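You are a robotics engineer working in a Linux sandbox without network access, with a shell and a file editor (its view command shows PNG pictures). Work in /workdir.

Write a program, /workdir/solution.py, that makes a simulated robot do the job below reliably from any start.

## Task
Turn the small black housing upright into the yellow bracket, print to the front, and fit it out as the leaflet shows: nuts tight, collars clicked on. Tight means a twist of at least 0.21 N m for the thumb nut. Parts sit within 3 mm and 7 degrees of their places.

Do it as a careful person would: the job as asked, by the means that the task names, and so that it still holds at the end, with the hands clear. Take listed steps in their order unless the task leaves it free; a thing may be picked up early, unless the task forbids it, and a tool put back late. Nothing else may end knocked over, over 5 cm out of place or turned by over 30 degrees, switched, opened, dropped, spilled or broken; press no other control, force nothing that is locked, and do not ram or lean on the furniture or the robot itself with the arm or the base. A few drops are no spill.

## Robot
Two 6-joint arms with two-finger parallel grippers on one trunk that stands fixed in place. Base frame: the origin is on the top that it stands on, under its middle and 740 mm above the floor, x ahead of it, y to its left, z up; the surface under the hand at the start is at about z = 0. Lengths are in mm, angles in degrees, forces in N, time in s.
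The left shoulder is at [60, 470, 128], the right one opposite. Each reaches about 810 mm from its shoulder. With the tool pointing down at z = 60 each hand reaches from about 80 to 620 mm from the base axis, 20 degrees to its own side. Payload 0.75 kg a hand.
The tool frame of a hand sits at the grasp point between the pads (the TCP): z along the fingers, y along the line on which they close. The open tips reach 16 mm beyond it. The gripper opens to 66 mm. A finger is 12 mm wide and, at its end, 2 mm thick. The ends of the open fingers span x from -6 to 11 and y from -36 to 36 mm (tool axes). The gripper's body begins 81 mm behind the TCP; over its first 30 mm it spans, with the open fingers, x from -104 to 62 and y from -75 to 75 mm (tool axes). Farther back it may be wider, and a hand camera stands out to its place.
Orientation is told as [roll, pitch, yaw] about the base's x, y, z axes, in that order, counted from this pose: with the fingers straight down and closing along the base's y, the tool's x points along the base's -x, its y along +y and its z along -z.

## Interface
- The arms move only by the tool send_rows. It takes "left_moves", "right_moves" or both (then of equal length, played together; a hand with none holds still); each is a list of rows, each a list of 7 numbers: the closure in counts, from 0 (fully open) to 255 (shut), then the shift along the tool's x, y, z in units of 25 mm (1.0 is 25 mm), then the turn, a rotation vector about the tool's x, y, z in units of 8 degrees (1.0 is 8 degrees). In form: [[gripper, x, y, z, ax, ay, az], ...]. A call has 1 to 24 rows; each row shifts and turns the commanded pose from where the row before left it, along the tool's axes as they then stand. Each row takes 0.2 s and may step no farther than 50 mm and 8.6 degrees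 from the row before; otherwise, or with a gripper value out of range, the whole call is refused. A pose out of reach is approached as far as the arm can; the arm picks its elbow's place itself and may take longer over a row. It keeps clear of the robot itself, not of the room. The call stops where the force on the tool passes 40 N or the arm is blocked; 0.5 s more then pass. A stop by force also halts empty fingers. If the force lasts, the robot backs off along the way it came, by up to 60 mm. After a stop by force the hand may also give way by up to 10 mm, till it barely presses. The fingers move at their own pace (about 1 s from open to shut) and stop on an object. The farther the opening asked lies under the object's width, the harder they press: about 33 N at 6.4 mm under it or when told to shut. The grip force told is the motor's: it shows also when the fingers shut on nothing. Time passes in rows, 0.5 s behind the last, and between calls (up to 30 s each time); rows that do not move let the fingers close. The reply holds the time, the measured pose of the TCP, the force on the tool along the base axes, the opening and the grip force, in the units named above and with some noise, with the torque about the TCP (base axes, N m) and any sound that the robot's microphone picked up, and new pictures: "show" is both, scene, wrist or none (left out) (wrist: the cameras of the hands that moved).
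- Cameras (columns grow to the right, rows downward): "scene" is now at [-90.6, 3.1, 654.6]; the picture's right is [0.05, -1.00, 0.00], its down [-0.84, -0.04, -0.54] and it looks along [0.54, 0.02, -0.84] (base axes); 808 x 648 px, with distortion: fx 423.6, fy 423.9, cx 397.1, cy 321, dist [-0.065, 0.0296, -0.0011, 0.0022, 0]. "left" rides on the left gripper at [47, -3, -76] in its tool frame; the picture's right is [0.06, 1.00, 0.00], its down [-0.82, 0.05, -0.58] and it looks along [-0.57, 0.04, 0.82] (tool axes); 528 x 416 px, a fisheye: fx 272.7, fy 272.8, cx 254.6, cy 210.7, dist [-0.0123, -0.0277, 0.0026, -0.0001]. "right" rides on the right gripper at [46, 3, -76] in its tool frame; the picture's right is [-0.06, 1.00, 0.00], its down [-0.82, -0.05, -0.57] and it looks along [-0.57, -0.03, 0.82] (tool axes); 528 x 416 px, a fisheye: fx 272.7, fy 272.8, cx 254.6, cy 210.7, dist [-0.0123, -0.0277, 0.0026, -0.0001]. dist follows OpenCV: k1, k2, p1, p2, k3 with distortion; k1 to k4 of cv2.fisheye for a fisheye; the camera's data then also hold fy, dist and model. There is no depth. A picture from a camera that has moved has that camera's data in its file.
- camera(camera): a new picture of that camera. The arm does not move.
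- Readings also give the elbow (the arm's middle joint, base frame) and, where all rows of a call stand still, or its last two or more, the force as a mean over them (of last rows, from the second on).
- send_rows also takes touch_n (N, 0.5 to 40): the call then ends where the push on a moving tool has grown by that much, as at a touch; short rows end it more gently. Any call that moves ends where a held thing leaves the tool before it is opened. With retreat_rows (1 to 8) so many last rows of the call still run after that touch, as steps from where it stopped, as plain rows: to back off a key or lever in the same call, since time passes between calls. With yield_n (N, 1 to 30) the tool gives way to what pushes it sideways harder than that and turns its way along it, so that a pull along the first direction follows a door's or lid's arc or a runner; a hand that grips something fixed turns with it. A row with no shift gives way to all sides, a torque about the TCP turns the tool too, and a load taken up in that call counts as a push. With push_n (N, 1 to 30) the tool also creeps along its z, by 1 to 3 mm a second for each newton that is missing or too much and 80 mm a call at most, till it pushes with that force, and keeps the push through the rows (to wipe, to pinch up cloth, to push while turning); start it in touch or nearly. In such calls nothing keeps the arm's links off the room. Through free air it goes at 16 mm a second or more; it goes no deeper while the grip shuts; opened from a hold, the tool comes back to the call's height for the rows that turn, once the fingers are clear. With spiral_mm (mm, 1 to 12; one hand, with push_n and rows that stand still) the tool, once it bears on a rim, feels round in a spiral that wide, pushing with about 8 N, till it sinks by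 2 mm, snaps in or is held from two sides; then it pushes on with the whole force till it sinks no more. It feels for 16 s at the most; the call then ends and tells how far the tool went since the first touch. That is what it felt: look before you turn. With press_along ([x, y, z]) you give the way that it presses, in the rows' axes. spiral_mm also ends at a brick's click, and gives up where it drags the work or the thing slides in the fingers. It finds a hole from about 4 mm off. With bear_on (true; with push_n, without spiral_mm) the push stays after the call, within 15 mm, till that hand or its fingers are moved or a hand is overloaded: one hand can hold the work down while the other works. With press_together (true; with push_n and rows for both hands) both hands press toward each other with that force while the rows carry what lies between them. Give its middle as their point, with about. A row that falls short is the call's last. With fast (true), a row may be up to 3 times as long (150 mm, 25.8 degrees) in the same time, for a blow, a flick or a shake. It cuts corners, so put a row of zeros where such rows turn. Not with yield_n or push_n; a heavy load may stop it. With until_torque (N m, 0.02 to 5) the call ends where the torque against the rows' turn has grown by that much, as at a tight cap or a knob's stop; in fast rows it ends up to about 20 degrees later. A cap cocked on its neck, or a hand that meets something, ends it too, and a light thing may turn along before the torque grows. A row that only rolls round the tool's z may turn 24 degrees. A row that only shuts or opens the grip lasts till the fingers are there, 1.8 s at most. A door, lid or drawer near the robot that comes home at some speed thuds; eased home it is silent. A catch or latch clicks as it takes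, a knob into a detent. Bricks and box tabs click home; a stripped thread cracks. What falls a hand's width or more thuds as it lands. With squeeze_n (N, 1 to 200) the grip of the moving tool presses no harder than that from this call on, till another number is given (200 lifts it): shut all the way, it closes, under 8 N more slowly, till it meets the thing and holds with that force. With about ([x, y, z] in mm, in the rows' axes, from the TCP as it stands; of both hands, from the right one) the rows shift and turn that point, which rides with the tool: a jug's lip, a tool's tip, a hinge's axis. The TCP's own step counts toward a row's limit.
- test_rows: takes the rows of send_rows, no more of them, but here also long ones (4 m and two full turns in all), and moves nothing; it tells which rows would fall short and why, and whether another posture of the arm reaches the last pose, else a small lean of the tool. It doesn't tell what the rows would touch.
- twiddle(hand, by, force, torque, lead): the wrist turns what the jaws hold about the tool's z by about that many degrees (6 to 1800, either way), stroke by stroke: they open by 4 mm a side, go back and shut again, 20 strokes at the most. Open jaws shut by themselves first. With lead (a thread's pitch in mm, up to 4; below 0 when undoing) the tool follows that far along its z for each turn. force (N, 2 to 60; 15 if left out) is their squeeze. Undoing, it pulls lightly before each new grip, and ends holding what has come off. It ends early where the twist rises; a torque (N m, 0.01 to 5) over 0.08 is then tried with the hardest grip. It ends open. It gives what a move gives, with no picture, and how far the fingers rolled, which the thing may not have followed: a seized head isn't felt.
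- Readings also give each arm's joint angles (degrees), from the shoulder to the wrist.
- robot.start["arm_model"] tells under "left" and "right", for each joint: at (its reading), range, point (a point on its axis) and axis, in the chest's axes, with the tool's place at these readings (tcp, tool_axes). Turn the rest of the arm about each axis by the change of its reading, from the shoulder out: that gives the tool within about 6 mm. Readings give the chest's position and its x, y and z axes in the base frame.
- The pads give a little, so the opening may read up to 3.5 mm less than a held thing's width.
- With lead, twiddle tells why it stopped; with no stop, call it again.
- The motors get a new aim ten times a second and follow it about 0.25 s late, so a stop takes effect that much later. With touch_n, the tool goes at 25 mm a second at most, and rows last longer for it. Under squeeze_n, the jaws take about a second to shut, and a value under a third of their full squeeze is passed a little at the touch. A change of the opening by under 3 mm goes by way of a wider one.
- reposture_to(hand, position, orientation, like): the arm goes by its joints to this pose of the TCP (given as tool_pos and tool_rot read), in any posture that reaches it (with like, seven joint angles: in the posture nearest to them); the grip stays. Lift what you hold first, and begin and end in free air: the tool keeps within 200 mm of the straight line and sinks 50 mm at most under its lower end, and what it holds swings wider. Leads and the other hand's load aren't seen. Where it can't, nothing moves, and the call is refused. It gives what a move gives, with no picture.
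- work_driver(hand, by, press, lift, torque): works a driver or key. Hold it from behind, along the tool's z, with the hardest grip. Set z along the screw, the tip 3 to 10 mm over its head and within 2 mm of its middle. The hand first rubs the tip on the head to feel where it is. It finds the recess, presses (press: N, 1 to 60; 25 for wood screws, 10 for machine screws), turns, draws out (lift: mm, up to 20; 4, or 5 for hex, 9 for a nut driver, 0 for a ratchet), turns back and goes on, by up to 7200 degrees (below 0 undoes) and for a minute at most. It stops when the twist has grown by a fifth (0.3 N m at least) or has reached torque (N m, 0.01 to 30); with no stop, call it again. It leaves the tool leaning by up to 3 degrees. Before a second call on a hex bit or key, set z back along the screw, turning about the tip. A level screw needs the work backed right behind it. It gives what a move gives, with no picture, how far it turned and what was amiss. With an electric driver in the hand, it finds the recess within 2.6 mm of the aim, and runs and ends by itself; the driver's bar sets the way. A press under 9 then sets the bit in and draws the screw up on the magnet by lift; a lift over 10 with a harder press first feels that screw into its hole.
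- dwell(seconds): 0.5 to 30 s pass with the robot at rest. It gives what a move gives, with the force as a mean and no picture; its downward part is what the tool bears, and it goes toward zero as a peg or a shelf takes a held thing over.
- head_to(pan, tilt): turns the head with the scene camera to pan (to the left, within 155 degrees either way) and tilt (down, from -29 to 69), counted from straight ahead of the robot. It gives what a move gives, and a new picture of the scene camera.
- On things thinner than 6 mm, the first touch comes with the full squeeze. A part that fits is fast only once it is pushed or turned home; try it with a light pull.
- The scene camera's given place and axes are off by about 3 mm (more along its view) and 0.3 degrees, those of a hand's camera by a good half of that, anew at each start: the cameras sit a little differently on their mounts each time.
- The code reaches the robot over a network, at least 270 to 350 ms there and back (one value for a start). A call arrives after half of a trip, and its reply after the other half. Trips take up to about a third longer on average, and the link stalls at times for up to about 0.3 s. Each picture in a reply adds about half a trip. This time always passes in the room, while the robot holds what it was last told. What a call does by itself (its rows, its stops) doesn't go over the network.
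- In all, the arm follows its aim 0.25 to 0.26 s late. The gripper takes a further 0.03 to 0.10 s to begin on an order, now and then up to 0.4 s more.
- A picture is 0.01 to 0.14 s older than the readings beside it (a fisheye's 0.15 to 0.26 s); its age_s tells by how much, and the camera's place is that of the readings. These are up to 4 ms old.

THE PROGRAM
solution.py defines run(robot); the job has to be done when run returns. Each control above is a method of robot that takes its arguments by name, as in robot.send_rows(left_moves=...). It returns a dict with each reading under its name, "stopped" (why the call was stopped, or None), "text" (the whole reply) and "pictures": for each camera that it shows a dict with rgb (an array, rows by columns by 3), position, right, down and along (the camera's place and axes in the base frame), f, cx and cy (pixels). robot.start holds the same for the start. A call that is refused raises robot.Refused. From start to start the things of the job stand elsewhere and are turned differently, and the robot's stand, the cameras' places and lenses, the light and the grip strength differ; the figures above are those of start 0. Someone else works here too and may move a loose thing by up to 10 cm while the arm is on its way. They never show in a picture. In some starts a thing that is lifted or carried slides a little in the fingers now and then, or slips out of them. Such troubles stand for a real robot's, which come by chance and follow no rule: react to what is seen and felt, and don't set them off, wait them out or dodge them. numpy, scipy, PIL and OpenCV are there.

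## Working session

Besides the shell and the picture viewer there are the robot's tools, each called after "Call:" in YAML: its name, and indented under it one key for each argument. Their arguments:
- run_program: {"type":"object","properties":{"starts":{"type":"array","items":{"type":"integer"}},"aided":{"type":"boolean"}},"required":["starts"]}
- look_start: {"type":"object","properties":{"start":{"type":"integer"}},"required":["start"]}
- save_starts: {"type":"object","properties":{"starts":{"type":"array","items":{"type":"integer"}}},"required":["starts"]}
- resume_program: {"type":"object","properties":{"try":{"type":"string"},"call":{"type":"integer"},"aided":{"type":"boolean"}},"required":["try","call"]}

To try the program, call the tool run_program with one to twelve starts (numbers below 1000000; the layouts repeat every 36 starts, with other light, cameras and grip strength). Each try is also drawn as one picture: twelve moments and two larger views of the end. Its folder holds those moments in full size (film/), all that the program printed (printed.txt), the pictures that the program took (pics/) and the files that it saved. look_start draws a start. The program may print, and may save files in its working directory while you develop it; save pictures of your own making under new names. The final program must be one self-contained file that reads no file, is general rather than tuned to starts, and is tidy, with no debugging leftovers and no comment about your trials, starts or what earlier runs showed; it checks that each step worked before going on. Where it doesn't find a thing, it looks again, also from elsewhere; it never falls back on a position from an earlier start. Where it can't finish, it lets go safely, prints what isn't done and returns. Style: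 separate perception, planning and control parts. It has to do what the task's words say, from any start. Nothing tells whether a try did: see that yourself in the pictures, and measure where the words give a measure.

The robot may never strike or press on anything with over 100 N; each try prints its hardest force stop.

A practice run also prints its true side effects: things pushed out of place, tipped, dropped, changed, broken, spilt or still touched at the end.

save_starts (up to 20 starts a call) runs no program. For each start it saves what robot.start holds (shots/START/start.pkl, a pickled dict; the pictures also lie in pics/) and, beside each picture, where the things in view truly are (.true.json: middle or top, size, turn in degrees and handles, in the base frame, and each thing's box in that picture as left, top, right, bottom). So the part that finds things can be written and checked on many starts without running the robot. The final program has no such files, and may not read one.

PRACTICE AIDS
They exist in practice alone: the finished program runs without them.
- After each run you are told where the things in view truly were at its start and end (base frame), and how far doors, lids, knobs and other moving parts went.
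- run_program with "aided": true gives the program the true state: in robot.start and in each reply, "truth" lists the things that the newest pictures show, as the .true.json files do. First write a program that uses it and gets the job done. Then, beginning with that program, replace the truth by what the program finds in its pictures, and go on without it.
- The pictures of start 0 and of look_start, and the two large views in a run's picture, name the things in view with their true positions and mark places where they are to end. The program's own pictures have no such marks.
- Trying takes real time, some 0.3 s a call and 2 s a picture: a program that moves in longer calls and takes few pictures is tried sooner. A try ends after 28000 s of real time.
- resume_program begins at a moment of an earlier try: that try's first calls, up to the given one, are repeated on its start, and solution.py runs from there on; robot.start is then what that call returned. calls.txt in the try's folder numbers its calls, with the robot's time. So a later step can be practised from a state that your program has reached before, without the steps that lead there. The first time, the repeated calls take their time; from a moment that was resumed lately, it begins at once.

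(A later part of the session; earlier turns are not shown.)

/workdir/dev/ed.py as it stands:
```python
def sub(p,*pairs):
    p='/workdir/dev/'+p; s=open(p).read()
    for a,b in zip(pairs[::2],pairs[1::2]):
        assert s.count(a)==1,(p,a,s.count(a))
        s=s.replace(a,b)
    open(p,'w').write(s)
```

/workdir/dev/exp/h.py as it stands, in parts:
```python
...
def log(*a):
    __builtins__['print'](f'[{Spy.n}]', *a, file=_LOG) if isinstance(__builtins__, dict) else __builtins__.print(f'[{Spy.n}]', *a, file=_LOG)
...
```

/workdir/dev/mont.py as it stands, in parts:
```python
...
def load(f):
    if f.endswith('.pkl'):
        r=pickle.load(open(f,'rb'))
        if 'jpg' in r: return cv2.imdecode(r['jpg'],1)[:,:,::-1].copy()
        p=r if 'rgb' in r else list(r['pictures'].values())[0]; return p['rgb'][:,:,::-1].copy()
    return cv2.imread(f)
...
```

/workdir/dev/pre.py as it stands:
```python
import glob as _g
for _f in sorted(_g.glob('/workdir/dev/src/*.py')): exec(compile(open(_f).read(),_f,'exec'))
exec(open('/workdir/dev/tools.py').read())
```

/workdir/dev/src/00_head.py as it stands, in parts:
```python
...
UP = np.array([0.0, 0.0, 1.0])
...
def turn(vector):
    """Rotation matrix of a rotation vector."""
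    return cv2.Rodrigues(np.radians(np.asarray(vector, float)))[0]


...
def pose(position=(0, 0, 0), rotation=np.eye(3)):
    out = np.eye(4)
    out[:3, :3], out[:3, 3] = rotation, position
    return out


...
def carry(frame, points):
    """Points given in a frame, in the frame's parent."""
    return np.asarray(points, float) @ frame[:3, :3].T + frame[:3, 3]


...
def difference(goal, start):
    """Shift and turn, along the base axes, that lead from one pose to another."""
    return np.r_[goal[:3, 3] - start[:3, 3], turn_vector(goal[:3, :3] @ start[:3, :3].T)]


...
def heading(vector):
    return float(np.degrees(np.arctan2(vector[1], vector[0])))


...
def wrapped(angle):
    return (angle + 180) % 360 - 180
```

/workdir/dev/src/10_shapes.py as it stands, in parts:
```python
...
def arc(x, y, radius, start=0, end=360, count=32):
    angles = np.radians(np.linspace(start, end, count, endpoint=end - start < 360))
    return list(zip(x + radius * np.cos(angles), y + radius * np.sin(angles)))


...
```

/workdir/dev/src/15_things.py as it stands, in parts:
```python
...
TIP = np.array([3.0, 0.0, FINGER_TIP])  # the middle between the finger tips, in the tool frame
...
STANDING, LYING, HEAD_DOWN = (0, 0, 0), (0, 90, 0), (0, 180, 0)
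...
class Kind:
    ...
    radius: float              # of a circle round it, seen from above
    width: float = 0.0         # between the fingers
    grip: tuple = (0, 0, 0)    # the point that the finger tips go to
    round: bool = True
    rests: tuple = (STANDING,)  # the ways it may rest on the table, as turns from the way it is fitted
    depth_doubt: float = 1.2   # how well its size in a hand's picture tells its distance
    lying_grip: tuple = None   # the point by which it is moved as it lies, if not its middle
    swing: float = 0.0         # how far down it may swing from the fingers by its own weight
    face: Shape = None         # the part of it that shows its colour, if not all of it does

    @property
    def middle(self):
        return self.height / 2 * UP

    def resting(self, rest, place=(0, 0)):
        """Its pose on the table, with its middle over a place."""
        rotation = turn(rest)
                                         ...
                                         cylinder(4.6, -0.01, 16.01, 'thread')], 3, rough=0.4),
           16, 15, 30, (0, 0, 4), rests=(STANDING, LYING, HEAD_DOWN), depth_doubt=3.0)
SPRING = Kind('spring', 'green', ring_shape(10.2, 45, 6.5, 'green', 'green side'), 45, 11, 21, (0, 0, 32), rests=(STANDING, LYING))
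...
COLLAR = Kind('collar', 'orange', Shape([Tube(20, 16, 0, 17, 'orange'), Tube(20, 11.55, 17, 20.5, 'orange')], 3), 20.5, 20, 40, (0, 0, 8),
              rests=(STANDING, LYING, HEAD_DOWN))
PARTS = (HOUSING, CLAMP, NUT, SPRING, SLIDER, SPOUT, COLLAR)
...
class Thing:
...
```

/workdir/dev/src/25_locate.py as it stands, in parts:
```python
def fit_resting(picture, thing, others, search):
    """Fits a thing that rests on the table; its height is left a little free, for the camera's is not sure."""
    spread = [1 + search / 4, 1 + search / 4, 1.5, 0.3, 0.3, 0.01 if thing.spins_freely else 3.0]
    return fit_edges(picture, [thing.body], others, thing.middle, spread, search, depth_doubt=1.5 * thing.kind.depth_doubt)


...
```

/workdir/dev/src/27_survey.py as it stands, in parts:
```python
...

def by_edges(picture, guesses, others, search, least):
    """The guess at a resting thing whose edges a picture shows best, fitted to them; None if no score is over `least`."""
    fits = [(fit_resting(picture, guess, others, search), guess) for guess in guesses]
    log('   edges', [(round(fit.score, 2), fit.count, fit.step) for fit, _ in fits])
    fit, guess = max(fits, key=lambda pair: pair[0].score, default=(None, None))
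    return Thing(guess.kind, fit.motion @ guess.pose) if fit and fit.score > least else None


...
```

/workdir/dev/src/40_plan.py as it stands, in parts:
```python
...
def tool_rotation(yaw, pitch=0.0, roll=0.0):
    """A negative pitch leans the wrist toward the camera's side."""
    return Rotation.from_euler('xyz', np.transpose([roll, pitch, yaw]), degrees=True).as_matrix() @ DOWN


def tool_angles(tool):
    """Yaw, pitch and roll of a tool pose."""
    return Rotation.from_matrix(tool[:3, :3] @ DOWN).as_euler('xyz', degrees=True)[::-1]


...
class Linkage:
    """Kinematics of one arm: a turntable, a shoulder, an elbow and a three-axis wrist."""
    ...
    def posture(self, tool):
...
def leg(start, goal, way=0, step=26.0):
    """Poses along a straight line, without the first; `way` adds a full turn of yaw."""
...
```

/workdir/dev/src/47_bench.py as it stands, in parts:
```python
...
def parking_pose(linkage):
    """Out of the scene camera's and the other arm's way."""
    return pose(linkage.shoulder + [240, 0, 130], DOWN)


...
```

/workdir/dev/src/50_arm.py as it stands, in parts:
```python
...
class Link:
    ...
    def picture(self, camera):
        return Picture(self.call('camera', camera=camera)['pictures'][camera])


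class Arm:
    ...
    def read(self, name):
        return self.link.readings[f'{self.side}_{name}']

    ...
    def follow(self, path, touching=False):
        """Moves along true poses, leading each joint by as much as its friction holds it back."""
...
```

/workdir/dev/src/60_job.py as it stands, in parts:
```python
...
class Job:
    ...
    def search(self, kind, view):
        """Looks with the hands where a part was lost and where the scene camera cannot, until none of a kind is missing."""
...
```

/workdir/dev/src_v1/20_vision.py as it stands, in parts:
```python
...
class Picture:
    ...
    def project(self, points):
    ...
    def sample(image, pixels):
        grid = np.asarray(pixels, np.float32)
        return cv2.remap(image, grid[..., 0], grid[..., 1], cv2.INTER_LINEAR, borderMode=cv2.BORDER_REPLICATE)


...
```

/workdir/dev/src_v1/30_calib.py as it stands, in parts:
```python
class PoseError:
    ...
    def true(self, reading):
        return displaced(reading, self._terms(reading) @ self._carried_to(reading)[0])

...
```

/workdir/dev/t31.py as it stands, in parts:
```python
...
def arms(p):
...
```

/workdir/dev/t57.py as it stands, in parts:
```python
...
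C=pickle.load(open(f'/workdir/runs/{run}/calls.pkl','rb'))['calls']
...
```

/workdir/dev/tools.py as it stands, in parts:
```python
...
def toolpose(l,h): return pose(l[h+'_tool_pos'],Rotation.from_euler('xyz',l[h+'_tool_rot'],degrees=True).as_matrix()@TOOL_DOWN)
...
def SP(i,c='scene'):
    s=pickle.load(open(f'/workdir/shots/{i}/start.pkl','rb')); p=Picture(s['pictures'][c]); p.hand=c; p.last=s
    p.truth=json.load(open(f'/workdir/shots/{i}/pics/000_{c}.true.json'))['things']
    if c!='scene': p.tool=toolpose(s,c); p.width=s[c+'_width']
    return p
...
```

```bash
cd /workdir/dev; cat > /tmp/e.py <<'EOF'
from ed import sub
sub('src/15_things.py',
'''    face: Shape = None ''', '''    plain: tuple = None        # the radii between which its top is plain, unlike its underside
    face: Shape = None ''',
'''rests=(STANDING, LYING, HEAD_DOWN), depth_doubt=3.0)''', '''rests=(STANDING, LYING, HEAD_DOWN), depth_doubt=3.0, plain=(6.5, 11))''',
'''              rests=(STANDING, LYING, HEAD_DOWN))''', '''              rests=(STANDING, LYING, HEAD_DOWN), plain=(13.5, 18))''')
sub('src/27_survey.py',
'''def by_edges(picture, guesses, others, search, least):
    """The guess at a resting thing whose edges a picture shows best, fitted to them; None if no score is over `least`."""
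    fits = [(fit_resting(picture, guess, others, search), guess) for guess in guesses]
    log('   edges', [(round(fit.score, 2), fit.count, fit.step) for fit, _ in fits])
    fit, guess = max(fits, key=lambda pair: pair[0].score, default=(None, None))
    return Thing(guess.kind, fit.motion @ guess.pose) if fit and fit.score > least else None
''',
'''def ring_on_top(picture, thing):
    """By what share a ring is darker on the top of an upright part, where that should be plain."""
    if not thing.kind.plain or thing.pose[2, 2] < 0.9:
        return 0.0
    rings = [[(x, y, thing.kind.height) for x, y in arc(0, 0, radius)] for radius in np.linspace(*thing.kind.plain, 10)]
    light = picture.sample(picture.smooth, picture.project(carry(thing.pose, rings))).sum(-1) + 1
    return np.median(1 - light.min(0) / np.median(light, 0))


def by_edges(picture, guesses, others, search, least):
    """The guess at a resting thing whose edges a picture shows best, fitted to them; None if no score is over `least`."""
    options = [(least, None)]
    for guess in guesses:
        fit = fit_resting(picture, guess, others, search)
        thing = Thing(guess.kind, fit.motion @ guess.pose)
        options.append((fit.score - 10 * max(0, ring_on_top(picture, thing) - 0.06), thing))
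        log('   edges', round(thing.pose[2, 2]), round(fit.score, 2), round(options[-1][0], 2), fit.count, fit.step)
    return max(options, key=lambda option: option[0])[1]
''')
EOF
PYTHONPATH=. python3 /tmp/e.py; cat t57.py; python3 - <<'EOF'
import pickle,numpy as np
np.set_printoptions(precision=1,suppress=True,linewidth=200)
f=open('/workdir/runs/032_start88/calls.pkl','rb'); C=[]
try:
    while 1: C.append(pickle.load(f))
except EOFError: pass
print(len(C), type(C[0]))
if len(C)==1: C=C[0]
for n in (132,133,134,138): 
    c=C[n]; print(n,[ (k if not isinstance(k,dict) else {a:(b if 'moves' not in a else len(b)) for a,b in k.items() if 'left' not in a and a not in ('pictures',)}) for k in c])
EOF
```

```text
exec(open('pre.py').read())
run,a0,a1=sys.argv[1],int(sys.argv[2]),int(sys.argv[3])
C=pickle.load(open(f'/workdir/runs/{run}/calls.pkl','rb'))['calls']
np.set_printoptions(precision=1)
prev=None
for k,name,a,r in C:
    if name!='send_rows': continue
    if a0<=k<=a1:
        side='left' if 'left_moves' in a else 'right'
        T0=T=toolpose(prev,side)
        for row in a[side+'_moves']: T=T@pose(np.array(row[1:4])*25,turn(np.array(row[4:])*8))
        extra=[l[:110] for l in r['text'].split('\n') if l.strip() and not l.startswith(('t:', 'left_', 'right_', 'chest', 'head pan', 'left joints allow', 'right joints allow', 'stops so far'))]
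        print(k,len(a[side+'_moves']),'push' if 'push_n' in a else '    ','cmd',difference(T,T0),'got',difference(toolpose(r,side),T0),'F',r[side+'_force'],'dj',np.array(r[side+'_joint angles'])[[0,1,3]]-np.array(prev[side+'_joint angles'])[[0,1,3]],'dt',round(r['t']-prev['t'],1),*extra)
    prev=r
1 <class 'dict'>Traceback (most recent call last):
  File "<stdin>", line 10, in <module>
KeyError: 132
```

```bash
cd /workdir/dev; cat > t64.py <<'EOF'
exec(open('pre.py').read())
run,n=sys.argv[1],int(sys.argv[2])
D=pickle.load(open(f'/workdir/runs/{run}/calls.pkl','rb')); C=D['calls']; S=D['start']
np.set_printoptions(precision=1,suppress=True,linewidth=200)
for k,name,a,r in C:
    if name!='send_rows': continue
    if k==n:
        side='left' if 'left_moves' in a else 'right'
        L=Linkage(S['arm_model'][side],np.array(S['chest position']))
        T=toolpose(prev,side); print('limits',L.limits.T,'sh',L.shoulder)
        for i,row in enumerate(a[side+'_moves']):
            T=T@pose(np.array(row[1:4])*25,turn(np.array(row[4:])*8)); p=L.posture(T)
            print(i+1,T[:3,3],tool_angles(T),'j',p.joints,'slack',round(p.slack),'elbow',p.points[2],'wrist',p.points[3],round(row[0]))
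        print(r['text'][:900]); print('end',toolpose(r,side)[:3,3],tool_angles(toolpose(r,side)),r[side+'_joint angles'])
    prev=r
EOF
python3 t64.py 032_start88 134 | cut -c1-260 | grep -v "^left_\|^right_\|^chest\|^head"
```

```text
Traceback (most recent call last):
  File "/workdir/dev/t64.py", line 3, in <module>
    D=pickle.load(open(f'/workdir/runs/{run}/calls.pkl','rb')); C=D['calls']; S=D['start']
                                                                                ~^^^^^^^^^
KeyError: 'start'
```

```bash
cd /workdir; grep -h "robot's body" runs/*/log.txt | wc -l; grep -l "robot's body" runs/*/log.txt; ls dev/*.py | tr '\n' ' '; grep -l "test_rows" dev/*.py dev/exp/* | tr '\n' ' '; python3 - <<'EOF'
import pickle,numpy as np
s=pickle.load(open('/workdir/shots/16/start.pkl','rb'))
print({k:v for k,v in s['arm_model']['right'].items()})
EOF
```

```text
10
runs/021_start16/log.txt
runs/029_start84/log.txt
runs/031_start170/log.txt
runs/032_start88/log.txt
dev/ba0.py dev/base0.py dev/cam0.py dev/ed.py dev/fing.py dev/ja.py dev/l0.py dev/models.py dev/mont.py dev/off.py dev/pre.py dev/sh.py dev/t1.py dev/t10.py dev/t11.py dev/t12.py dev/t13.py dev/t14.py dev/t15.py dev/t16.py dev/t17.py dev/t17b.py dev/t18.py dev/t19.py dev/t2.py dev/t20.py dev/t21.py dev/t22.py dev/t23.py dev/t24.py dev/t25.py dev/t26.py dev/t27.py dev/t28.py dev/t29.py dev/t3.py dev/t30.py dev/t31.py dev/t32.py dev/t33.py dev/t34.py dev/t35.py dev/t36.py dev/t37.py dev/t38.py dev/t39.py dev/t4.py dev/t40.py dev/t41.py dev/t42.py dev/t43.py dev/t44.py dev/t45.py dev/t46.py dev/t47.py dev/t48.py dev/t49.py dev/t5.py dev/t50.py dev/t51.py dev/t52.py dev/t53.py dev/t54.py dev/t55.py dev/t56.py dev/t57.py dev/t58.py dev/t59.py dev/t6.py dev/t60.py dev/t61.py dev/t62.py dev/t63.py dev/t64.py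 dev/t7.py dev/t8.py dev/t9.py dev/tools.py dev/tr.py dev/v2.py dev/exp/x14.py {'at': [19.0, 3.09, 0.0, 81.87, -0.11, 95.66, 18.81], 'range': [[-175.0, 175.0], [-104.0, 70.0], [0.0, 0.0], [2.0, 178.0], [-175.0, 175.0], [-105.0, 126.0], [-175.0, 175.0]], 'point': [[60.0, -470.0, -48.0], [60.0, -470.0, 0.0], [60.0, -470.0, 0.0], [131.5, -445.4, 296.4], [319.9, -380.5, 314.0], [414.1, -348.1, 322.8], [413.1, -348.7, 218.0]], 'axis': [[0.0, 0.0, 1.0], [-0.3256, 0.9455, 0.0], [0.0, 0.0, 0.0], [-0.3256, 0.9455, 0.0], [0.9419, 0.3243, 0.0879], [-0.3254, 0.9456, -0.002], [-0.0095, -0.0053, -0.9999]], 'slides': [False, False, False, False, False, False, False], 'tcp': [412.2, -349.2, 123.0], 'tool_axes': [[-1.0, -0.0023, 0.0087], [-0.0023, 1.0, -0.0053], [-0.0087, -0.0053, -0.9999]]}
```

```bash
cd /workdir/dev; sed -i "s/S=D\['start'\]/S=pickle.load(open('\/workdir\/shots\/16\/start.pkl','rb'))/" t64.py; python3 t64.py 032_start88 134 | cut -c1-260 | grep -v "^left_\|^right_\|^chest\|^head"; grep -h "robot's body" ../runs/021_start16/log.txt ../runs/029_start84/log.txt ../runs/031_start170/log.txt; cat exp/x14.py | head -60
```

```text
limits [[-175. -104.    2. -175.    8. -175.]
 [ 175.   70.  178.  175.  126.  175.]] sh [  60.  -470.1  127.9]
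1 [ 278.3 -462.1  245.7] [5.2 4.3 1.4] j [  1.1 -23.6 110.2   1.1  97.9  -4. ] slack 28 elbow [  -5.8 -471.3  426.6] wrist [ 293.7 -465.7  444.9] 116
2 [ 267.8 -455.4  233.9] [11.4  7.1  1.3] j [  3.7 -23.8 112.7   0.4  98.3  -7.6] slack 28 elbow [  -6.6 -474.4  426.4] wrist [ 292.8 -455.   432.1] 116
3 [ 257.3 -448.7  222.1] [17.6  9.9  1.2] j [  6.8 -23.9 115.3  -0.7  98.5 -10.7] slack 28 elbow [  -6.7 -478.1  426.3] wrist [ 291.2 -442.3  418.9] 116
4 [ 247.  -442.   210.1] [23.8 12.7  1.1] j [ 10.5 -23.8 117.9  -1.9  98.5 -13.2] slack 28 elbow [  -5.6 -482.2  426.4] wrist [ 288.6 -427.8  405. ] 116
5 [ 239.6 -434.7  193.6] [30.  16.4  1.2] j [ 14.6 -22.3 120.5  -3.2  97.9 -15.3] slack 28 elbow [   3.  -484.9  428.1] wrist [ 290.4 -410.1  385.2] 116
6 [ 229.  -428.1  181.9] [36.2 19.1  1. ] j [ 19.2 -22.  123.1  -4.6  97.5 -16.7] slack 28 elbow [   5.9 -488.9  428.4] wrist [ 284.  -392.3  370.7] 116
7 [ 218.5 -421.5  170.3] [42.4 21.9  0.9] j [ 24.1 -21.5 125.6  -5.9  97.  -17.7] slack 29 elbow [  10.1 -492.5  428.9] wrist [ 275.6 -373.4  355.6] 116
8 [ 208.1 -414.9  158.7] [48.6 24.7  0.7] j [ 29.5 -20.7 128.1  -7.2  96.3 -18.2] slack 30 elbow [  16.  -495.   429.6] wrist [ 265.2 -353.9  340.2] 116
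9 [ 197.8 -408.3  147. ] [54.7 27.5  0.5] j [ 35.3 -19.6 130.4  -8.4  95.5 -18.2] slack 30 elbow [  23.4 -496.   430.5] wrist [ 252.5 -334.   324.2] 116
10 [ 187.6 -401.7  135.4] [60.5 30.3  0.1] j [ 41.3 -18.2 132.5  -9.5  94.5 -17.4] slack 31 elbow [  32.2 -494.6  431.5] wrist [ 237.5 -314.1  307.9] 116
11 [ 177.5 -395.1  123.7] [66.6 33.1 -0.2] j [ 47.6 -16.3 134.4 -10.4  93.4 -16.7] slack 33 elbow [  41.9 -490.   432.6] wrist [ 220.3 -294.6  291.1] 116
12 [ 167.6 -388.4  112.1] [72.7 35.9 -0.5] j [ 54.  -13.9 136.  -11.3  92.2 -15.8] slack 33 elbow [  51.7 -481.6  433.5] wrist [ 200.9 -275.9  273.9] 116
13 [ 157.7 -381.5  100.4] [78.8 38.7 -0.7] j [ 60.6 -11.  137.3 -12.   90.8 -14.6] slack 25 elbow [  60.6 -469.   433.8] wrist [ 179.4 -258.4  256.2] 116
14 [ 147.8 -374.6   88.7] [84.9 41.6 -1. ] j [ 67.1  -7.6 138.2 -12.7  89.4 -13.4] slack 19 elbow [  67.5 -452.4  433.2] wrist [ 156.1 -242.3  238.2] 116
15 [ 138.  -367.6   77. ] [91.  44.4 -1.3] j [ 73.6  -3.8 138.6 -13.3  88.  -12.2] slack 14 elbow [  71.1 -432.2  431.2] wrist [ 131.  -227.9  219.7] 116
16 [ 138.3 -367.6   57.1] [91.  44.4 -1.3] j [ 73.6  -0.4 139.9 -13.5  83.3 -11.1] slack 9 elbow [  76.3 -414.8  428.3] wrist [ 131.2 -228.1  200. ] 116
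17 [ 138.3 -367.6   57.1] [91.  44.4 -1.3] j [ 73.6  -0.4 139.9 -13.5  83.3 -11.1] slack 9 elbow [  76.3 -414.8  428.3] wrist [ 131.2 -228.1  200. ] 116
t: 319.1
right hand out of reach, approached as far as the arm can: row 14 (row 14: the arm would meet the robot's body; short by 12.0 mm and 5.0 degrees)
right joints allow a turn about the tool's z of: [190.0, -160.0]
end [ 158.  -379.3   98.5] [79.8 39.2 -0.9] [61.4, -10.1, 0.0, 137.1, -12.4, 90.5, -14.6]
[123]     send_rows {}  right hand out of reach, approached as far as the arm can: row 12 (row 12: the arm would meet the robot's body; short by 16.0 mm and 6.0 degrees)
[58]     ! left hand out of reach, approached as far as the arm can: row 23 (row 23: the arm would meet the robot's body; short by 4.0 mm and 3.0 degrees)
[141]     ! left hand out of reach, approached as far as the arm can: row 3 (row 3: the arm would meet the robot's body; short by 4.0 mm and 0.0 degrees)
def experiment(robot):
    job = Job(robot)
    for a in job.arms.values(): a.follow(leg(a.tool, parking_pose(a.linkage)))
    rng = np.random.default_rng(0); out = []
    for k in range(420):
        a = job.arms['right' if k % 3 else 'left']; s = np.sign(a.linkage.shoulder[1])
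        S = Surroundings(a.linkage, job.bench.bodies(), 66)
        while True:
            if k % 2: r, an = rng.uniform(90, 260), np.radians(rng.uniform(-40, 110)); p = a.linkage.shoulder[:2] + r * np.array([np.cos(an), -s * np.sin(an)])
            else: p = np.array([rng.uniform(-40, 170), s * rng.uniform(-170, 170)])
            g = pointing([*p, rng.choice([8, 30, 60, 120])], rng.uniform(-180, 180), rng.choice([0, 0, 12, -12, 22, -22, 32, -32]))
            if a.linkage.posture(g).slack > 4 and 0 < S.clearance(g, None, 100, table=False) and S.clearance(shifted(g, 40 * UP), None, 100) < 60: break
        st = difference(g, a.aim).reshape(2, 3) @ a.aim[:3, :3]
        r = robot.robot.test_rows(**{a.side + '_moves': [[0, *map(float, st[0] / 25), *map(float, st[1] / 8)]]})
        out.append((a.side, g, r['text']))
    pickle.dump(out, open('tests.pkl', 'wb'))
```

```bash
cd /workdir/dev; f=$(ls ../runs/*/tests.pkl | tail -1); echo $f; python3 - $f <<'EOF'
import pickle,sys,collections,re
T=pickle.load(open(sys.argv[1],'rb'))
c=collections.Counter(re.sub(r'-?[\d.]+','N',t) for s,g,t in T)
for k,v in c.most_common(8): print(v,k[:400])
EOF
cat b.sh; sed -n 1,200p exp/h.py | tail -50; python3 - <<'EOF'
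import json,glob,numpy as np
R=[]
for st in range(36):
    for f in glob.glob(f'/workdir/shots/{st}/pics/*scene.true.json'):
        d=json.load(open(f)); 
        for t in (d if isinstance(d,list) else d.get('things',d.get('truth'))):
            if 'middle' in t and not any(w in t['name'] for w in ('leaflet','bracket')):
                m=t['middle']; r=min(np.hypot(m[0]-60,abs(m[1])-470),999)
                if r<185: R.append((round(r),st,t['name'][-6:],round(m[0]),round(m[1]),round(t.get('turn',t.get('turned',0)) or 0)))
for r in sorted(R): print(r,end=' ')
EOF
```

```text
../runs/022_start0/tests.pkl
315 every row is in reach
50 right hand would fall short: row N (row N: joint N at its end (N is at the shoulder); short by N mm and N degrees; another posture of the arm reaches the last pose)
25 left hand would fall short: row N (row N: joint N at its end (N is at the shoulder); short by N mm and N degrees; another posture of the arm reaches the last pose)
8 right hand would fall short: row N (row N: the arm would meet the robot's body; short by N mm and N degrees; no clear posture reaches the last pose from here; it does with the tool turned by [N, N, N] degrees about the base axes)
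7 right hand would fall short: row N (row N: the arm would meet the robot's body; short by N mm and N degrees; no clear posture reaches the last pose from here)
5 left hand would fall short: row N (row N: the arm would meet the robot's body; short by N mm and N degrees; no clear posture reaches the last pose from here; it does with the tool turned by [N, N, N] degrees about the base axes)
3 right hand would fall short: row N (row N: the arm would meet the robot's body; short by N mm and N degrees; another posture of the arm reaches the last pose)
3 left hand would fall short: row N (row N: the arm would meet the robot's body; short by N mm and N degrees; no clear posture reaches the last pose from here)
#!/bin/bash
cd /workdir/dev; cat src/*.py exp/h.py "$@" > /workdir/solution.py; python3 -m py_compile /workdir/solution.py
def log(*a):
    __builtins__['print'](f'[{Spy.n}]', *a, file=_LOG) if isinstance(__builtins__, dict) else __builtins__.print(f'[{Spy.n}]', *a, file=_LOG)
class Spy:
    n = 0
    calls = []
    def __init__(self, robot):
        self.robot = robot; self.start = robot.start; self.Refused = robot.Refused; self.truth = robot.start.get('truth')
    def __getattr__(self, name):
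        def call(**k):
            r = getattr(self.robot, name)(**k)
            Spy.n += 1
            if r.get('truth') is not None: self.truth = r['truth']
            extra = [l[:150] for l in r['text'].split('\n') if l.strip() and not l.startswith(('t:', 'left_', 'right_', 'chest', 'head pan', 'left joints allow', 'right joints allow', 'stops so far'))]
            if name != 'camera' and extra: log('    !', *extra)
            Spy.calls.append((Spy.n, name, k, {a: b for a, b in r.items() if a != 'pictures'}))
            return r
        return call
def keep(picture, tag, **more):
    d = dict(jpg=cv2.imencode('.png', picture.rgb)[1], pose=picture.pose, focal=picture.focal, middle=picture.middle, k=picture.k, fisheye=picture.fisheye,
             tool=getattr(picture, 'tool', None), reading=getattr(picture, 'reading', None), **more)
    pickle.dump(d, open(f'k{Spy.n:04d}_{tag}.pkl', 'wb'))
def finish():
    pickle.dump(dict(calls=Spy.calls), open('calls.pkl', 'wb'))
def checkpoint(name, state):
    link = state.link; robot = link.robot; link.robot = None
    readings = link.readings; link.readings = {k: v for k, v in readings.items() if k != 'pictures'}
    class P(pickle.Pickler):
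        def persistent_id(self, o):
            if isinstance(o, (Kind, Shape, type, dict)):
                for k, v in globals().items():
                    if o is v and k.isidentifier() and not k.startswith('__') and (not isinstance(o, type) or o.__module__ == Arm.__module__): return k
    with open(f'cp_{name}.pkl', 'wb') as f: P(f).dump((Spy.n, state))
    link.robot = robot; link.readings = readings
def restore(path, robot):
    class U(pickle.Unpickler):
        def persistent_load(self, k): return globals()[k]
    Spy.n, state = U(open(path, 'rb')).load()
    state.link.robot = robot; state.bench.steps = assembly_steps()
    return state
_insist = Job.insist
def insist(self, name, task, **k):
    checkpoint(name.replace('the ', '').replace(' ', '_'), self)
    log('TASK', name, 't', self.link.readings['t'], 'cpu', round(time.process_time()))
    return _insist(self, name, task, **k)
Job.insist = insist
experiment = run
def run(robot):
    try: experiment(Spy(robot))
    except Exception: log(traceback.format_exc()); print(traceback.format_exc()[-120:])
    finally: log('END cpu', round(time.process_time())); finish()
```

```bash
cd /workdir/dev; cat > exp/x20.py <<'EOF'
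def experiment(robot):
    job = Job(robot)
    for a in job.arms.values(): a.follow(leg(a.tool, parking_pose(a.linkage)))
    rng = np.random.default_rng(1); out = []
    a = job.arms['right']; L = a.linkage
    while len(out) < 500:
        an = rng.uniform(-20, 100); d = np.array([np.cos(np.radians(an)), np.sin(np.radians(an)), 0])
        yaw, pitch, roll = an + rng.choice([0, 0, rng.uniform(-180, 180), rng.uniform(-90, 90)]), rng.uniform(-30, 58), rng.choice([0, 0, rng.uniform(-35, 35)])
        R = tool_rotation(yaw, pitch, roll); z = rng.choice([4, 8, 30, 50, 80, 130])
        P = [pose(L.shoulder * [1, 1, 0] + r * d + z * UP - R @ TIP, R) for r in range(250, 29, -10)]
        if L.posture(P[0]).slack < 5 or L.posture(P[0]).points[3][2] < 60: continue
        rows, last = [], a.aim
        for g in P:
            st = difference(g, last).reshape(2, 3) @ last[:3, :3]; last = g
            rows.append([120, *map(float, st[0] / 25), *map(float, st[1] / 8)])
        r = robot.robot.test_rows(right_moves=rows)
        out.append((P, r['text']))
    pickle.dump(out, open('tests.pkl', 'wb'))
EOF
./b.sh exp/x20.py; python3 - <<'EOF'
exec(open('pre.py').read())
R=[]
for st in range(36):
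    for t in filter(None,map(truth_thing,SP(st).truth)):
        m=t.middle; r=np.hypot(m[0]-60,abs(m[1])-470)
        if r<175: R.append((round(r),st,t.kind.name[-6:],round(m[0]),round(m[1]),round(wrapped(heading(t.pose[:3,0])-heading([m[0]-60,m[1]-470*np.sign(m[1])])))))
for r in sorted(R): print(r,end=' ')
EOF
```

```text
(122, 21, 'mb nut', 52, -348, 143) (127, 2, 'mb nut', 147, -377, 138) (129, 25, 'slider', 186, 444, 63) (132, 26, 'mb nut', 119, -352, -119) (137, 16, ' clamp', 136, -356, -144) (139, 9, 'mb nut', 73, -332, 145) (144, 1, 'mb nut', 54, -326, -132) (144, 28, 'slider', 141, 351, -97) (145, 1, ' clamp', 200, -433, 8) (145, 33, ' clamp', 58, -325, 152) (148, 4, 'collar', 121, -335, 169) (157, 4, 'mb nut', 41, -314, 88) (161, 20, 'slider', 172, 354, -155) (162, 4, 'spring', 199, 387, 113) (162, 8, ' spout', 171, -352, 42) (163, 6, 'collar', 141, -329, -159) (163, 19, ' spout', 223, -477, 60) (164, 6, 'mb nut', 30, -309, -40) (166, 24, 'slider', 116, 314, 134) (170, 9, ' spout', 170, -340, 45) (170, 19, 'collar', 119, -311, -138) (171, 25, 'spring', 199, 370, 178) (173, 15, ' clamp', 209, -383, 137) (174, 19, 'slider', 40, 297, -23) (174, 20, ' clamp', 167, -333, 44) (175, 4, 'collar', 201, -367, -130) 
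```

Call:
run_program:
  starts: [16]
  aided: true

```text
start 16: the program ran to its end; ended at 177 s after 502 calls; force stops 0; side effects: none; picture: runs/033_start16/film.png
truly, at the start (base frame, mm): small black housing middle [133.0, 251.0, 19.0], turned -101.0 degrees; green spring middle [162.0, 50.0, 23.0], turned -166.0 degrees; white slider middle [408.0, 268.0, 7.0], turned 146.0 degrees; toe clamp middle [318.0, -200.0, 6.0], turned -71.0 degrees; grey hose spout middle [295.0, -447.0, 25.0], turned 9.0 degrees; toe clamp middle [136.0, -356.0, 6.0], turned -88.0 degrees; grey hose spout middle [378.0, -63.0, 25.0], turned 119.0 degrees; thumb nut middle [82.0, -193.0, 8.0], turned -84.0 degrees; orange collar middle [466.0, -204.0, 10.0], turned -125.0 degrees; thumb nut middle [170.0, -276.0, 8.0], turned -54.0 degrees; orange collar middle [226.0, -399.0, 10.0], turned -121.0 degrees; leaflet middle [570.0, 87.0, 133.0], turned -83.0 degrees
truly, at the end (base frame, mm): small black housing middle [133.0, 251.0, 19.0], turned -101.0 degrees; green spring middle [162.0, 50.0, 23.0], turned -166.0 degrees; white slider middle [408.0, 268.0, 7.0], turned 146.0 degrees; toe clamp middle [318.0, -200.0, 6.0], turned -71.0 degrees; grey hose spout middle [295.0, -447.0, 25.0], turned 9.0 degrees; toe clamp middle [136.0, -356.0, 6.0], turned -88.0 degrees; grey hose spout middle [378.0, -63.0, 25.0], turned 119.0 degrees; thumb nut middle [82.0, -193.0, 8.0], turned -84.0 degrees; orange collar middle [466.0, -204.0, 10.0], turned -125.0 degrees; thumb nut middle [170.0, -276.0, 8.0], turned -54.0 degrees; orange collar middle [226.0, -399.0, 10.0], turned -121.0 degrees
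```

```bash
cd /workdir/dev; cat > t65.py <<'EOF'
exec(open('pre.py').read())
import re,collections
from scipy.optimize import least_squares
T=pickle.load(open('/workdir/runs/033_start16/tests.pkl','rb'))
S=pickle.load(open('/workdir/shots/16/start.pkl','rb')); L=Linkage(S['arm_model']['right'],np.array(S['chest position']))
B=[]; c=collections.Counter()
for P,t in T:
    m=re.search(r'\(row (\d+): ([^;]*); short by ([\d.]+) mm',t)
    if not m: c['none']+=1; continue
    n,why,by=int(m[1]),m[2],float(m[3]); c[why[:30]]+=1
    if 'body' in why and n>1:
        g=P[n-1].copy(); g[:3,3]+=(P[n-2][:3,3]-g[:3,3])*min(by,10)/10; B.append(g)
print(c,len(B))
print(T[0][1][:300])
pickle.dump(B,open('/tmp/B.pkl','wb'))
def old(tool):
    x,y,z=carry(tool,[-6,0,-71])-L.shoulder*[1,1,0]; return np.linalg.norm([x,y,max(0,z-62)])-170
for g in sorted(B,key=old)[::6]:
    tip=carry(g,TIP)-L.shoulder*[1,1,0]; a=tool_angles(g)
    print(round(old(g)),'r',round(np.hypot(*tip[:2])),'z',round(tip[2]),'yaw',round(wrapped(a[0]-heading(tip))),a[1:].round(),L.posture(g).joints.round())
EOF
python3 t65.py
```

```text
Counter({"the arm would meet the robot's": 496, 'joint 6 at its end (1 is at th': 4}) 486
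right hand would fall short: row 9, 10, 11, 12, 13, 14, 15, 16, 17, 18, 19, 20, 21, 22, 23 (row 9: the arm would meet the robot's body; short by 3.0 mm and 0.0 degrees; no clear posture reaches the last pose from here)
-38 r 115 z 80 yaw 0 [-25.   0.] [ 38. -75. 162.  -0.  67.   0.]
-34 r 140 z 30 yaw 0 [-16.   0.] [ 70. -48. 165.   0.  48.  -0.]
-33 r 116 z 80 yaw 0 [-22.   0.] [ 75. -70. 161.   0.  67.  -0.]
-31 r 120 z 80 yaw 0 [-23.   0.] [-13. -70. 161.   0.  66.  -0.]
-30 r 120 z 50 yaw 0 [-7.  0.] [ 65. -48. 159.  -0.  62.   0.]
-28 r 127 z 8 yaw 0 [1. 0.] [ 79. -29. 160.  -0.  51.  -0.]
-27 r 107 z 4 yaw 0 [17.  0.] [ 37. -16. 154.  -0.  59.  -0.]
-26 r 120 z 4 yaw 0 [8. 0.] [ 63. -22. 157.  -0.  54.  -0.]
-25 r 138 z 8 yaw 0 [-4. -0.] [ 56. -31. 161.   0.  46.  -0.]
-23 r 115 z 30 yaw 0 [8. 6.] [ 44. -28. 155.   5.  63. -11.]
-23 r 110 z 4 yaw 0 [18. -5.] [ 67. -15. 153.  -4.  60.   8.]
-23 r 160 z 80 yaw 139 [44.  7.] [ 60. -30. 159. -41.  77. -55.]
-22 r 124 z 4 yaw 0 [8. 0.] [ 97. -21. 156.  -0.  53.  -0.]
-21 r 114 z 8 yaw 0 [16.  0.] [ 15. -17. 154.  -0.  59.  -0.]
-20 r 119 z 30 yaw 0 [ 7. 22.] [-15. -21. 153.  17.  66. -37.]
-20 r 110 z 30 yaw 0 [ 15. -27.] [ 76. -14. 151. -16.  71.  36.]
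-19 r 107 z 4 yaw 0 [ 23. -20.] [101.  -6. 150. -12.  65.  25.]
-17 r 110 z 8 yaw 0 [22.  0.] [ 89. -12. 151.   0.  63.  -0.]
-17 r 100 z 4 yaw 0 [31. -0.] [ 13.  -4. 148.   0.  67.   0.]
-15 r 150 z 130 yaw -161 [43.  0.] [-95. -66. 160.  42.  93.  81.]
-14 r 130 z 8 yaw 33 [ 24. -20.] [ 78.  -9. 152. -23.  62.  12.]
-13 r 159 z 30 yaw 150 [-16. -33.] [ 32. -13. 152.  33.  66. 153.]
-12 r 38 z 130 yaw 0 [57. -0.] [ 39. -13. 143.  -0. 108.  -0.]
-11 r 100 z 4 yaw 0 [ 37. -24.] [ 65.   6. 145. -11.  72.  21.]
-10 r 97 z 4 yaw 0 [40.  0.] [ -1.   4. 144.   0.  72.   0.]
-9 r 44 z 130 yaw 0 [-7.  0.] [ 37. -73. 149.  -0.  97.   0.]
-8 r 99 z 4 yaw 0 [40.  0.] [ 42.   4. 144.   0.  72.   0.]
-8 r 34 z 130 yaw 0 [22. 13.] [-38. -44. 146.   4. 104. -20.]
-7 r 50 z 130 yaw -52 [36.  5.] [ 12. -34. 145.  10. 104.   8.]
-7 r 48 z 130 yaw 50 [41.  0.] [ 77. -29. 144.  -8. 105. -11.]
-6 r 90 z 8 yaw -14 [53.  0.] [ 85.  14. 140.   4.  79.   2.]
-6 r 118 z 50 yaw 0 [14.  0.] [ 95. -25. 149.   0.  71.  -0.]
-5 r 40 z 130 yaw 0 [8. 1.] [ -8. -59. 147.   1. 100.  -3.]
-5 r 146 z 50 yaw 30 [-17.  18.] [  3. -28. 153.  25.  66. -78.]
-5 r 96 z 130 yaw 137 [18.  0.] [ 67. -61. 149. -18.  92. -90.]
-5 r 89 z 4 yaw 0 [55. -1.] [ 95.  17. 139.  -0.  80.   0.]
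-4 r 40 z 130 yaw 0 [30.  0.] [  6. -38. 145.  -0. 103.  -0.]
-4 r 54 z 130 yaw 0 [ 7. 25.] [-35. -46. 146.  12. 102. -47.]
-3 r 190 z 30 yaw -21 [-28.   0.] [ 95. -38. 165. -32.  36.  65.]
-3 r 44 z 130 yaw 0 [14.  0.] [-14. -52. 146.   0. 100.  -0.]
-2 r 125 z 8 yaw 25 [19. 13.] [ 24.  -8. 148.   2.  63. -28.]
-1 r 74 z 130 yaw -98 [ 46. -25.] [-33. -18. 142.  15. 105.  38.]
-1 r 78 z 130 yaw -89 [27. -0.] [-15. -44. 146.  16.  99.  37.]
-1 r 186 z 4 yaw 39 [-23.   0.] [ 20. -24. 162.  35.  36. -88.]
-1 r 116 z 30 yaw 0 [28.  0.] [ 16. -10. 145.   0.  72.   0.]
0 r 136 z 50 yaw 33 [-9. 24.] [-27. -21. 149.  19.  71. -73.]
0 r 97 z 8 yaw 0 [51.  0.] [ -1.  13. 139.   0.  79.   0.]
2 r 138 z 50 yaw 28 [ 26. -32.] [ 64. -10. 147. -26.  77.  20.]
2 r 115 z 80 yaw 0 [10.  0.] [ 59. -35. 148.   0.  77.  -0.]
3 r 169 z 4 yaw 0 [ -7. -21.] [ 52. -16. 156. -30.  49.  50.]
4 r 160 z 4 yaw -42 [4. 0.] [ 27. -19. 154.   3.  48.  36.]
4 r 115 z 50 yaw 0 [27.  0.] [ -0. -14. 144.   0.  77.   0.]
4 r 170 z 8 yaw -57 [-10.  -3.] [ 97. -21. 155. -14.  46.  80.]
5 r 134 z 80 yaw -31 [-1.  0.] [ 40. -41. 150.  -1.  70.  31.]
6 r 125 z 4 yaw -75 [ 25. -27.] [ 72.   3. 142.   7.  70.  51.]
7 r 130 z 4 yaw -62 [52.  0.] [ 55.  14. 141.  21.  75.  12.]
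7 r 110 z 80 yaw 0 [20. -0.] [ 75. -26. 144.  -0.  82.   0.]
8 r 117 z 30 yaw 0 [35.  0.] [-19.  -2. 141.  -0.  77.   0.]
8 r 119 z 80 yaw 0 [ 14. -19.] [ 30. -25. 145. -13.  81.  24.]
8 r 115 z 30 yaw 0 [38.  0.] [ 61.  -0. 140.  -0.  78.  -0.]
9 r 160 z 50 yaw 74 [ 40. -12.] [113.  -8. 147. -31.  75. -18.]
10 r 160 z 50 yaw 81 [8. 0.] [ 37. -28. 149.  -9.  61. -66.]
11 r 157 z 8 yaw -61 [40. 14.] [ 42.   3. 146.  29.  67.   6.]
11 r 209 z 4 yaw 0 [-26.   0.] [-13. -27. 165.  -0.  16.   0.]
11 r 110 z 30 yaw 0 [47. -0.] [ 47.   7. 137.  -0.  83.  -0.]
11 r 120 z 50 yaw 10 [31.  0.] [ 98. -10. 141.  -3.  79.  -4.]
12 r 220 z 4 yaw 127 [  8. -22.] [ -18.  -22.  162.   30.   22. -166.]
13 r 159 z 50 yaw -85 [39. -0.] [ -8.  -9. 145.  28.  75.  31.]
13 r 196 z 4 yaw 0 [-16.   0.] [ 99. -25. 160.  -0.  29.  -0.]
15 r 167 z 8 yaw -88 [49.  0.] [ 18.   9. 144.  34.  70.  19.]
15 r 110 z 30 yaw 0 [53. -0.] [ 67.  12. 135.  -0.  86.  -0.]
16 r 147 z 80 yaw -60 [3. 0.] [-17. -35. 147.   3.  70.  55.]
17 r 110 z 50 yaw 0 [51. -0.] [ 39.   7. 135.   0.  89.   0.]
18 r 113 z 50 yaw 0 [48.  0.] [ 17.   4. 136.   0.  88.   0.]
19 r 116 z 30 yaw 0 [ 57. -32.] [ 19.  19. 133. -12.  90.  12.]
19 r 117 z 80 yaw 0 [28.  0.] [ 95. -17. 140.  -0.  85.  -0.]
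20 r 110 z 50 yaw 0 [58.  0.] [ 13.  12. 133.   0.  93.   0.]
22 r 108 z 80 yaw 0 [48. -4.] [ 52.  -1. 135.  -2.  95.   2.]
24 r 107 z 80 yaw 0 [56.  0.] [ 70.   6. 133.   0.  98.   0.]
26 r 134 z 80 yaw 42 [28.  0.] [ 61. -17. 140. -11.  83. -20.]
30 r 136 z 50 yaw -19 [53. 24.] [ 34.  11. 133.  17.  90.  -5.]
```

```bash
cd /workdir/dev; cat > t66.py <<'EOF'
exec(open('pre.py').read())
from scipy.optimize import least_squares
B=np.array(pickle.load(open('/tmp/B.pkl','rb'))); B[:,:2,3]-=[60,-470]
np.set_printoptions(precision=1,suppress=True,linewidth=200)
def parts(p,n):
    top=p[0]; out=[]
    for i in range(n):
        x,z,R=p[1+3*i:4+3*i]
        c=B[:,:3,3]+B[:,:3,0]*x+B[:,:3,2]*z
        out.append(np.sqrt(c[:,0]**2+c[:,1]**2+np.maximum(0,c[:,2]-top)**2)-R)
    return np.array(out)
rng=np.random.default_rng(0)
for n in (1,2,3,4):
    best=None
    for k in range(25):
        p=np.r_[rng.uniform(40,200),*[[rng.uniform(-60,60),rng.uniform(-200,20),rng.uniform(100,180)] for i in range(n)]]
        r=least_squares(lambda p:parts(p,n).min(0),p,loss='soft_l1',f_scale=2)
        if best is None or r.cost<best.cost: best=r
    res=parts(best.x,n); print(n,best.x,'res',np.percentile(res.min(0),[0,2,10,50,90,98,100]),np.bincount(res.argmin(0)))
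EOF
python3 t66.py
```

```text
1 [ 27.8 -24.4 -52.4 180.8] res [-39.6 -23.1 -18.2   0.2  15.7  24.9  29.5] [486]
2 [  25.8  -20.7 -109.9  201.   -11.7  -16.2  147.9] res [-35.8 -24.2 -15.6  -0.   14.3  23.7  31.7] [165 321]
3 [  27.3    5.5   10.   118.2  -14.  -136.2  203.2  -26.4  -58.3  178.2] res [-36.3 -26.  -13.2  -0.3  14.5  23.4  34.3] [206  68 212]
4 [  27.5  -21.2 -168.2  161.7   53.1 -115.3  136.     5.4    9.8  118.3  -28.1  -65.4  183.2] res [-38.4 -26.2 -12.9  -0.2  14.5  23.8  34.7] [  0  36 212 238]
```

```bash
cd /workdir/dev; cat >> t66.py <<'EOF'
    if n==2: r2=res.min(0)
tip=B[:,:3,3]+B[:,:3,2]*16; an=np.degrees(np.arctan2(tip[:,1],tip[:,0]))
for a in range(-20,100,10):
    m=(an>=a)&(an<a+10); print(a,m.sum(),np.percentile(r2[m],[10,50,90]))
for z in (4,8,30,50,80,130):
    m=abs(tip[:,2]-z)<2; print('z',z,m.sum(),np.percentile(r2[m],[10,50,90]))
ang=np.array([tool_angles(b) for b in B]); m=(abs(wrapped(ang[:,0]-an))<2)&(abs(ang[:,2])<1)
for z in (4,8,30,50,80,130):
    k=np.flatnonzero(m&(abs(tip[:,2]-z)<2)); k=k[np.argsort(ang[k,1])]
    print(z,*[f'{ang[i,1]:.0f}:{np.hypot(*tip[i,:2]):.0f}@{an[i]:.0f}' for i in k])
EOF
sed -i 's/for n in (1,2,3,4)/for n in (2,)/' t66.py; python3 t66.py
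```

```text
2 [  25.8  -20.7 -109.9  201.   -11.7  -16.2  147.9] res [-35.8 -24.2 -15.6  -0.   14.3  23.7  31.7] [165 321]
-20 42 [-11.3  -0.   10.8]
-10 50 [-16.8  -2.8   9.1]
0 39 [-15.4   0.3  13.7]
10 38 [-13.6  -1.6  15. ]
20 35 [-6.2  7.5 21.7]
30 46 [-20.   -2.1  15.9]
40 38 [-15.8  -1.6  17.4]
50 36 [-15.7   0.4   8.9]
60 40 [-14.2  -1.1  18.6]
70 42 [-17.4  -0.5  10. ]
80 30 [-12.4  -0.2  13.2]
90 50 [-13.6   2.4  15. ]
z 4 84 [-19.7  -7.8   9.5]
z 8 63 [-15.6  -2.9  10. ]
z 30 60 [-16.9  -2.6  10.9]
z 50 70 [-12.8   1.2  19.3]
z 80 59 [-5.   9.2 22.3]
z 130 65 [-7.7 -0.9 11. ]
4 -26:212@-13 -18:203@-19 -16:199@99 -15:183@5 -14:187@11 -11:182@50 -7:141@37 -5:143@-10 -4:143@-9 1:133@96 1:133@14 1:131@31 8:123@63 8:127@97 9:127@-4 11:123@-19 12:119@71 17:110@37 18:112@2 19:113@-6 20:113@90 21:110@-1 23:110@62 26:112@93 31:103@13 40:101@42 40:99@-1 43:102@-6 43:102@-11 51:99@-1 56:92@76
8 -25:203@-3 -13:173@77 -12:143@34 -4:141@56 -1:137@7 -1:137@58 -0:133@50 1:130@79 3:128@74 5:131@-5 12:119@78 16:117@14 19:111@4 20:113@-7 22:113@89 22:112@12 28:109@18 34:102@34 34:102@75
30 -28:163@38 -27:183@72 -19:151@61 -18:157@96 -17:147@53 -16:143@12 -16:143@70 -13:140@46 -10:143@89 -8:143@96 -2:127@68 -1:123@70 -0:127@14 1:129@-13 7:113@36 13:119@90 22:119@91 27:118@28 28:119@16 31:119@-11 35:116@63 35:119@-19 36:117@88 38:117@61 40:115@21 40:117@91
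50 -29:160@35 -24:147@-8 -24:147@80 -15:131@23 -15:131@17 -10:128@19 -7:131@-13 -7:123@65 -3:123@24 -1:122@33 -1:123@18 7:119@49 10:117@33 11:119@90 13:121@15 14:121@95 18:120@-7 22:120@-11 22:118@55 23:116@84 25:119@13 25:120@-9 27:118@-1 32:112@69 34:118@26 36:112@72
80 -27:123@-8 -25:118@38 -23:123@-13 -22:119@75 -21:117@68 -20:120@78 -18:119@52 -14:118@65 -14:123@96 3:118@29 3:120@-4 4:122@-18 6:120@-8 7:121@96 10:118@59 14:121@97 14:118@-0 14:113@71 15:117@61 20:117@60 20:113@75 24:113@36 25:113@65 25:113@48 27:113@68 28:120@95 32:112@22 32:112@77 33:111@14 35:112@2
130 -28:48@26 -28:49@87 -28:52@60 -24:49@36 -22:49@8 -20:50@-6 -12:43@43 -11:42@41 -8:53@94 -7:47@37 -4:50@53 7:47@-14 9:51@91 11:49@55 14:47@-14 16:47@72 16:49@86 20:49@72 22:48@50 25:48@56 29:46@66 30:43@-18 30:43@6 38:42@79 39:42@52 40:42@39
```

```bash
cd /workdir/dev; cat > t66.py <<'EOF'
exec(open('pre.py').read())
from scipy.optimize import least_squares
B=np.array(pickle.load(open('/tmp/B.pkl','rb'))); B[:,:2,3]-=[60,-470]
np.set_printoptions(precision=1,suppress=True,linewidth=200)
# a rounded cylinder (radius, low, high) against mirrored spheres
def parts(p,n):
    rad,lo,hi=p[:3]; out=[]
    for i in range(n):
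        x,y,z,R=p[3+4*i:7+4*i]; d=[]
        for s in (1,-1):
            c=B[:,:3,3]+B[:,:3,0]*x+B[:,:3,1]*y*s+B[:,:3,2]*z
            a,b=np.hypot(c[:,0],c[:,1])-rad,np.maximum(c[:,2]-hi,lo-c[:,2])
            d.append(np.hypot(np.maximum(a,0),np.maximum(b,0))+np.minimum(np.maximum(a,b),0)-R)
        out.append(np.minimum(*d))
    return np.array(out)
rng=np.random.default_rng(0)
for n in (2,3,4,5):
    best=None
    for k in range(30):
        p=np.r_[rng.uniform(0,100),rng.uniform(0,40),rng.uniform(50,100),*[[rng.uniform(-60,60),rng.uniform(0,50),16 if i==0 else rng.uniform(-200,0),rng.uniform(20,80)] for i in range(n)]]
        if n>2 and k%2: p[:-4]=last
        r=least_squares(lambda p:parts(p,n).min(0),p,loss='soft_l1',f_scale=2,max_nfev=60)
        if best is None or r.cost<best.cost: best=r
    last=best.x
    res=parts(best.x,n); print(n,best.x,'res',np.percentile(res.min(0),[0,2,10,50,90,98,100]),np.bincount(res.argmin(0)))
EOF
python3 t66.py
```

```text
2 [ 42.5  60.6  57.1   3.7 -29.7   6.   81.6  -2.8  31.  -92.3 119.4] res [-30.3 -13.1  -7.1  -0.    6.7  15.8  31.1] [319 167]
3 [ 42.8  59.4  58.5   4.5  29.8   6.5  80.  105.3 -13.  -85.9  28.8  -7.9  32.6 -75.6 112.6] res [-30.1 -13.2  -6.3   0.    5.1  10.6  29.5] [315  28 143]
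4 [ 45.4  56.9  61.2   3.8  11.   11.2  72.8  -6.3  34.1 -80.8 109.1 105.2  12.5 -86.7  25.9   2.1  34.9 -13.7  82.4] res [-25.8 -11.6  -5.1   0.1   5.1  11.5  29.3] [199 113  28 146]
5 [ 45.7  57.   61.6   3.8  10.9  11.2  72.5  -8.3  30.7 -84.8 110.9 105.8  12.6 -86.6  25.    1.6  34.6 -14.2  82.5  24.3  60.4 -46.4  64.9] res [-25.9 -11.4  -5.    0.1   4.7  11.7  28.4] [201  84  28 140  33]
```

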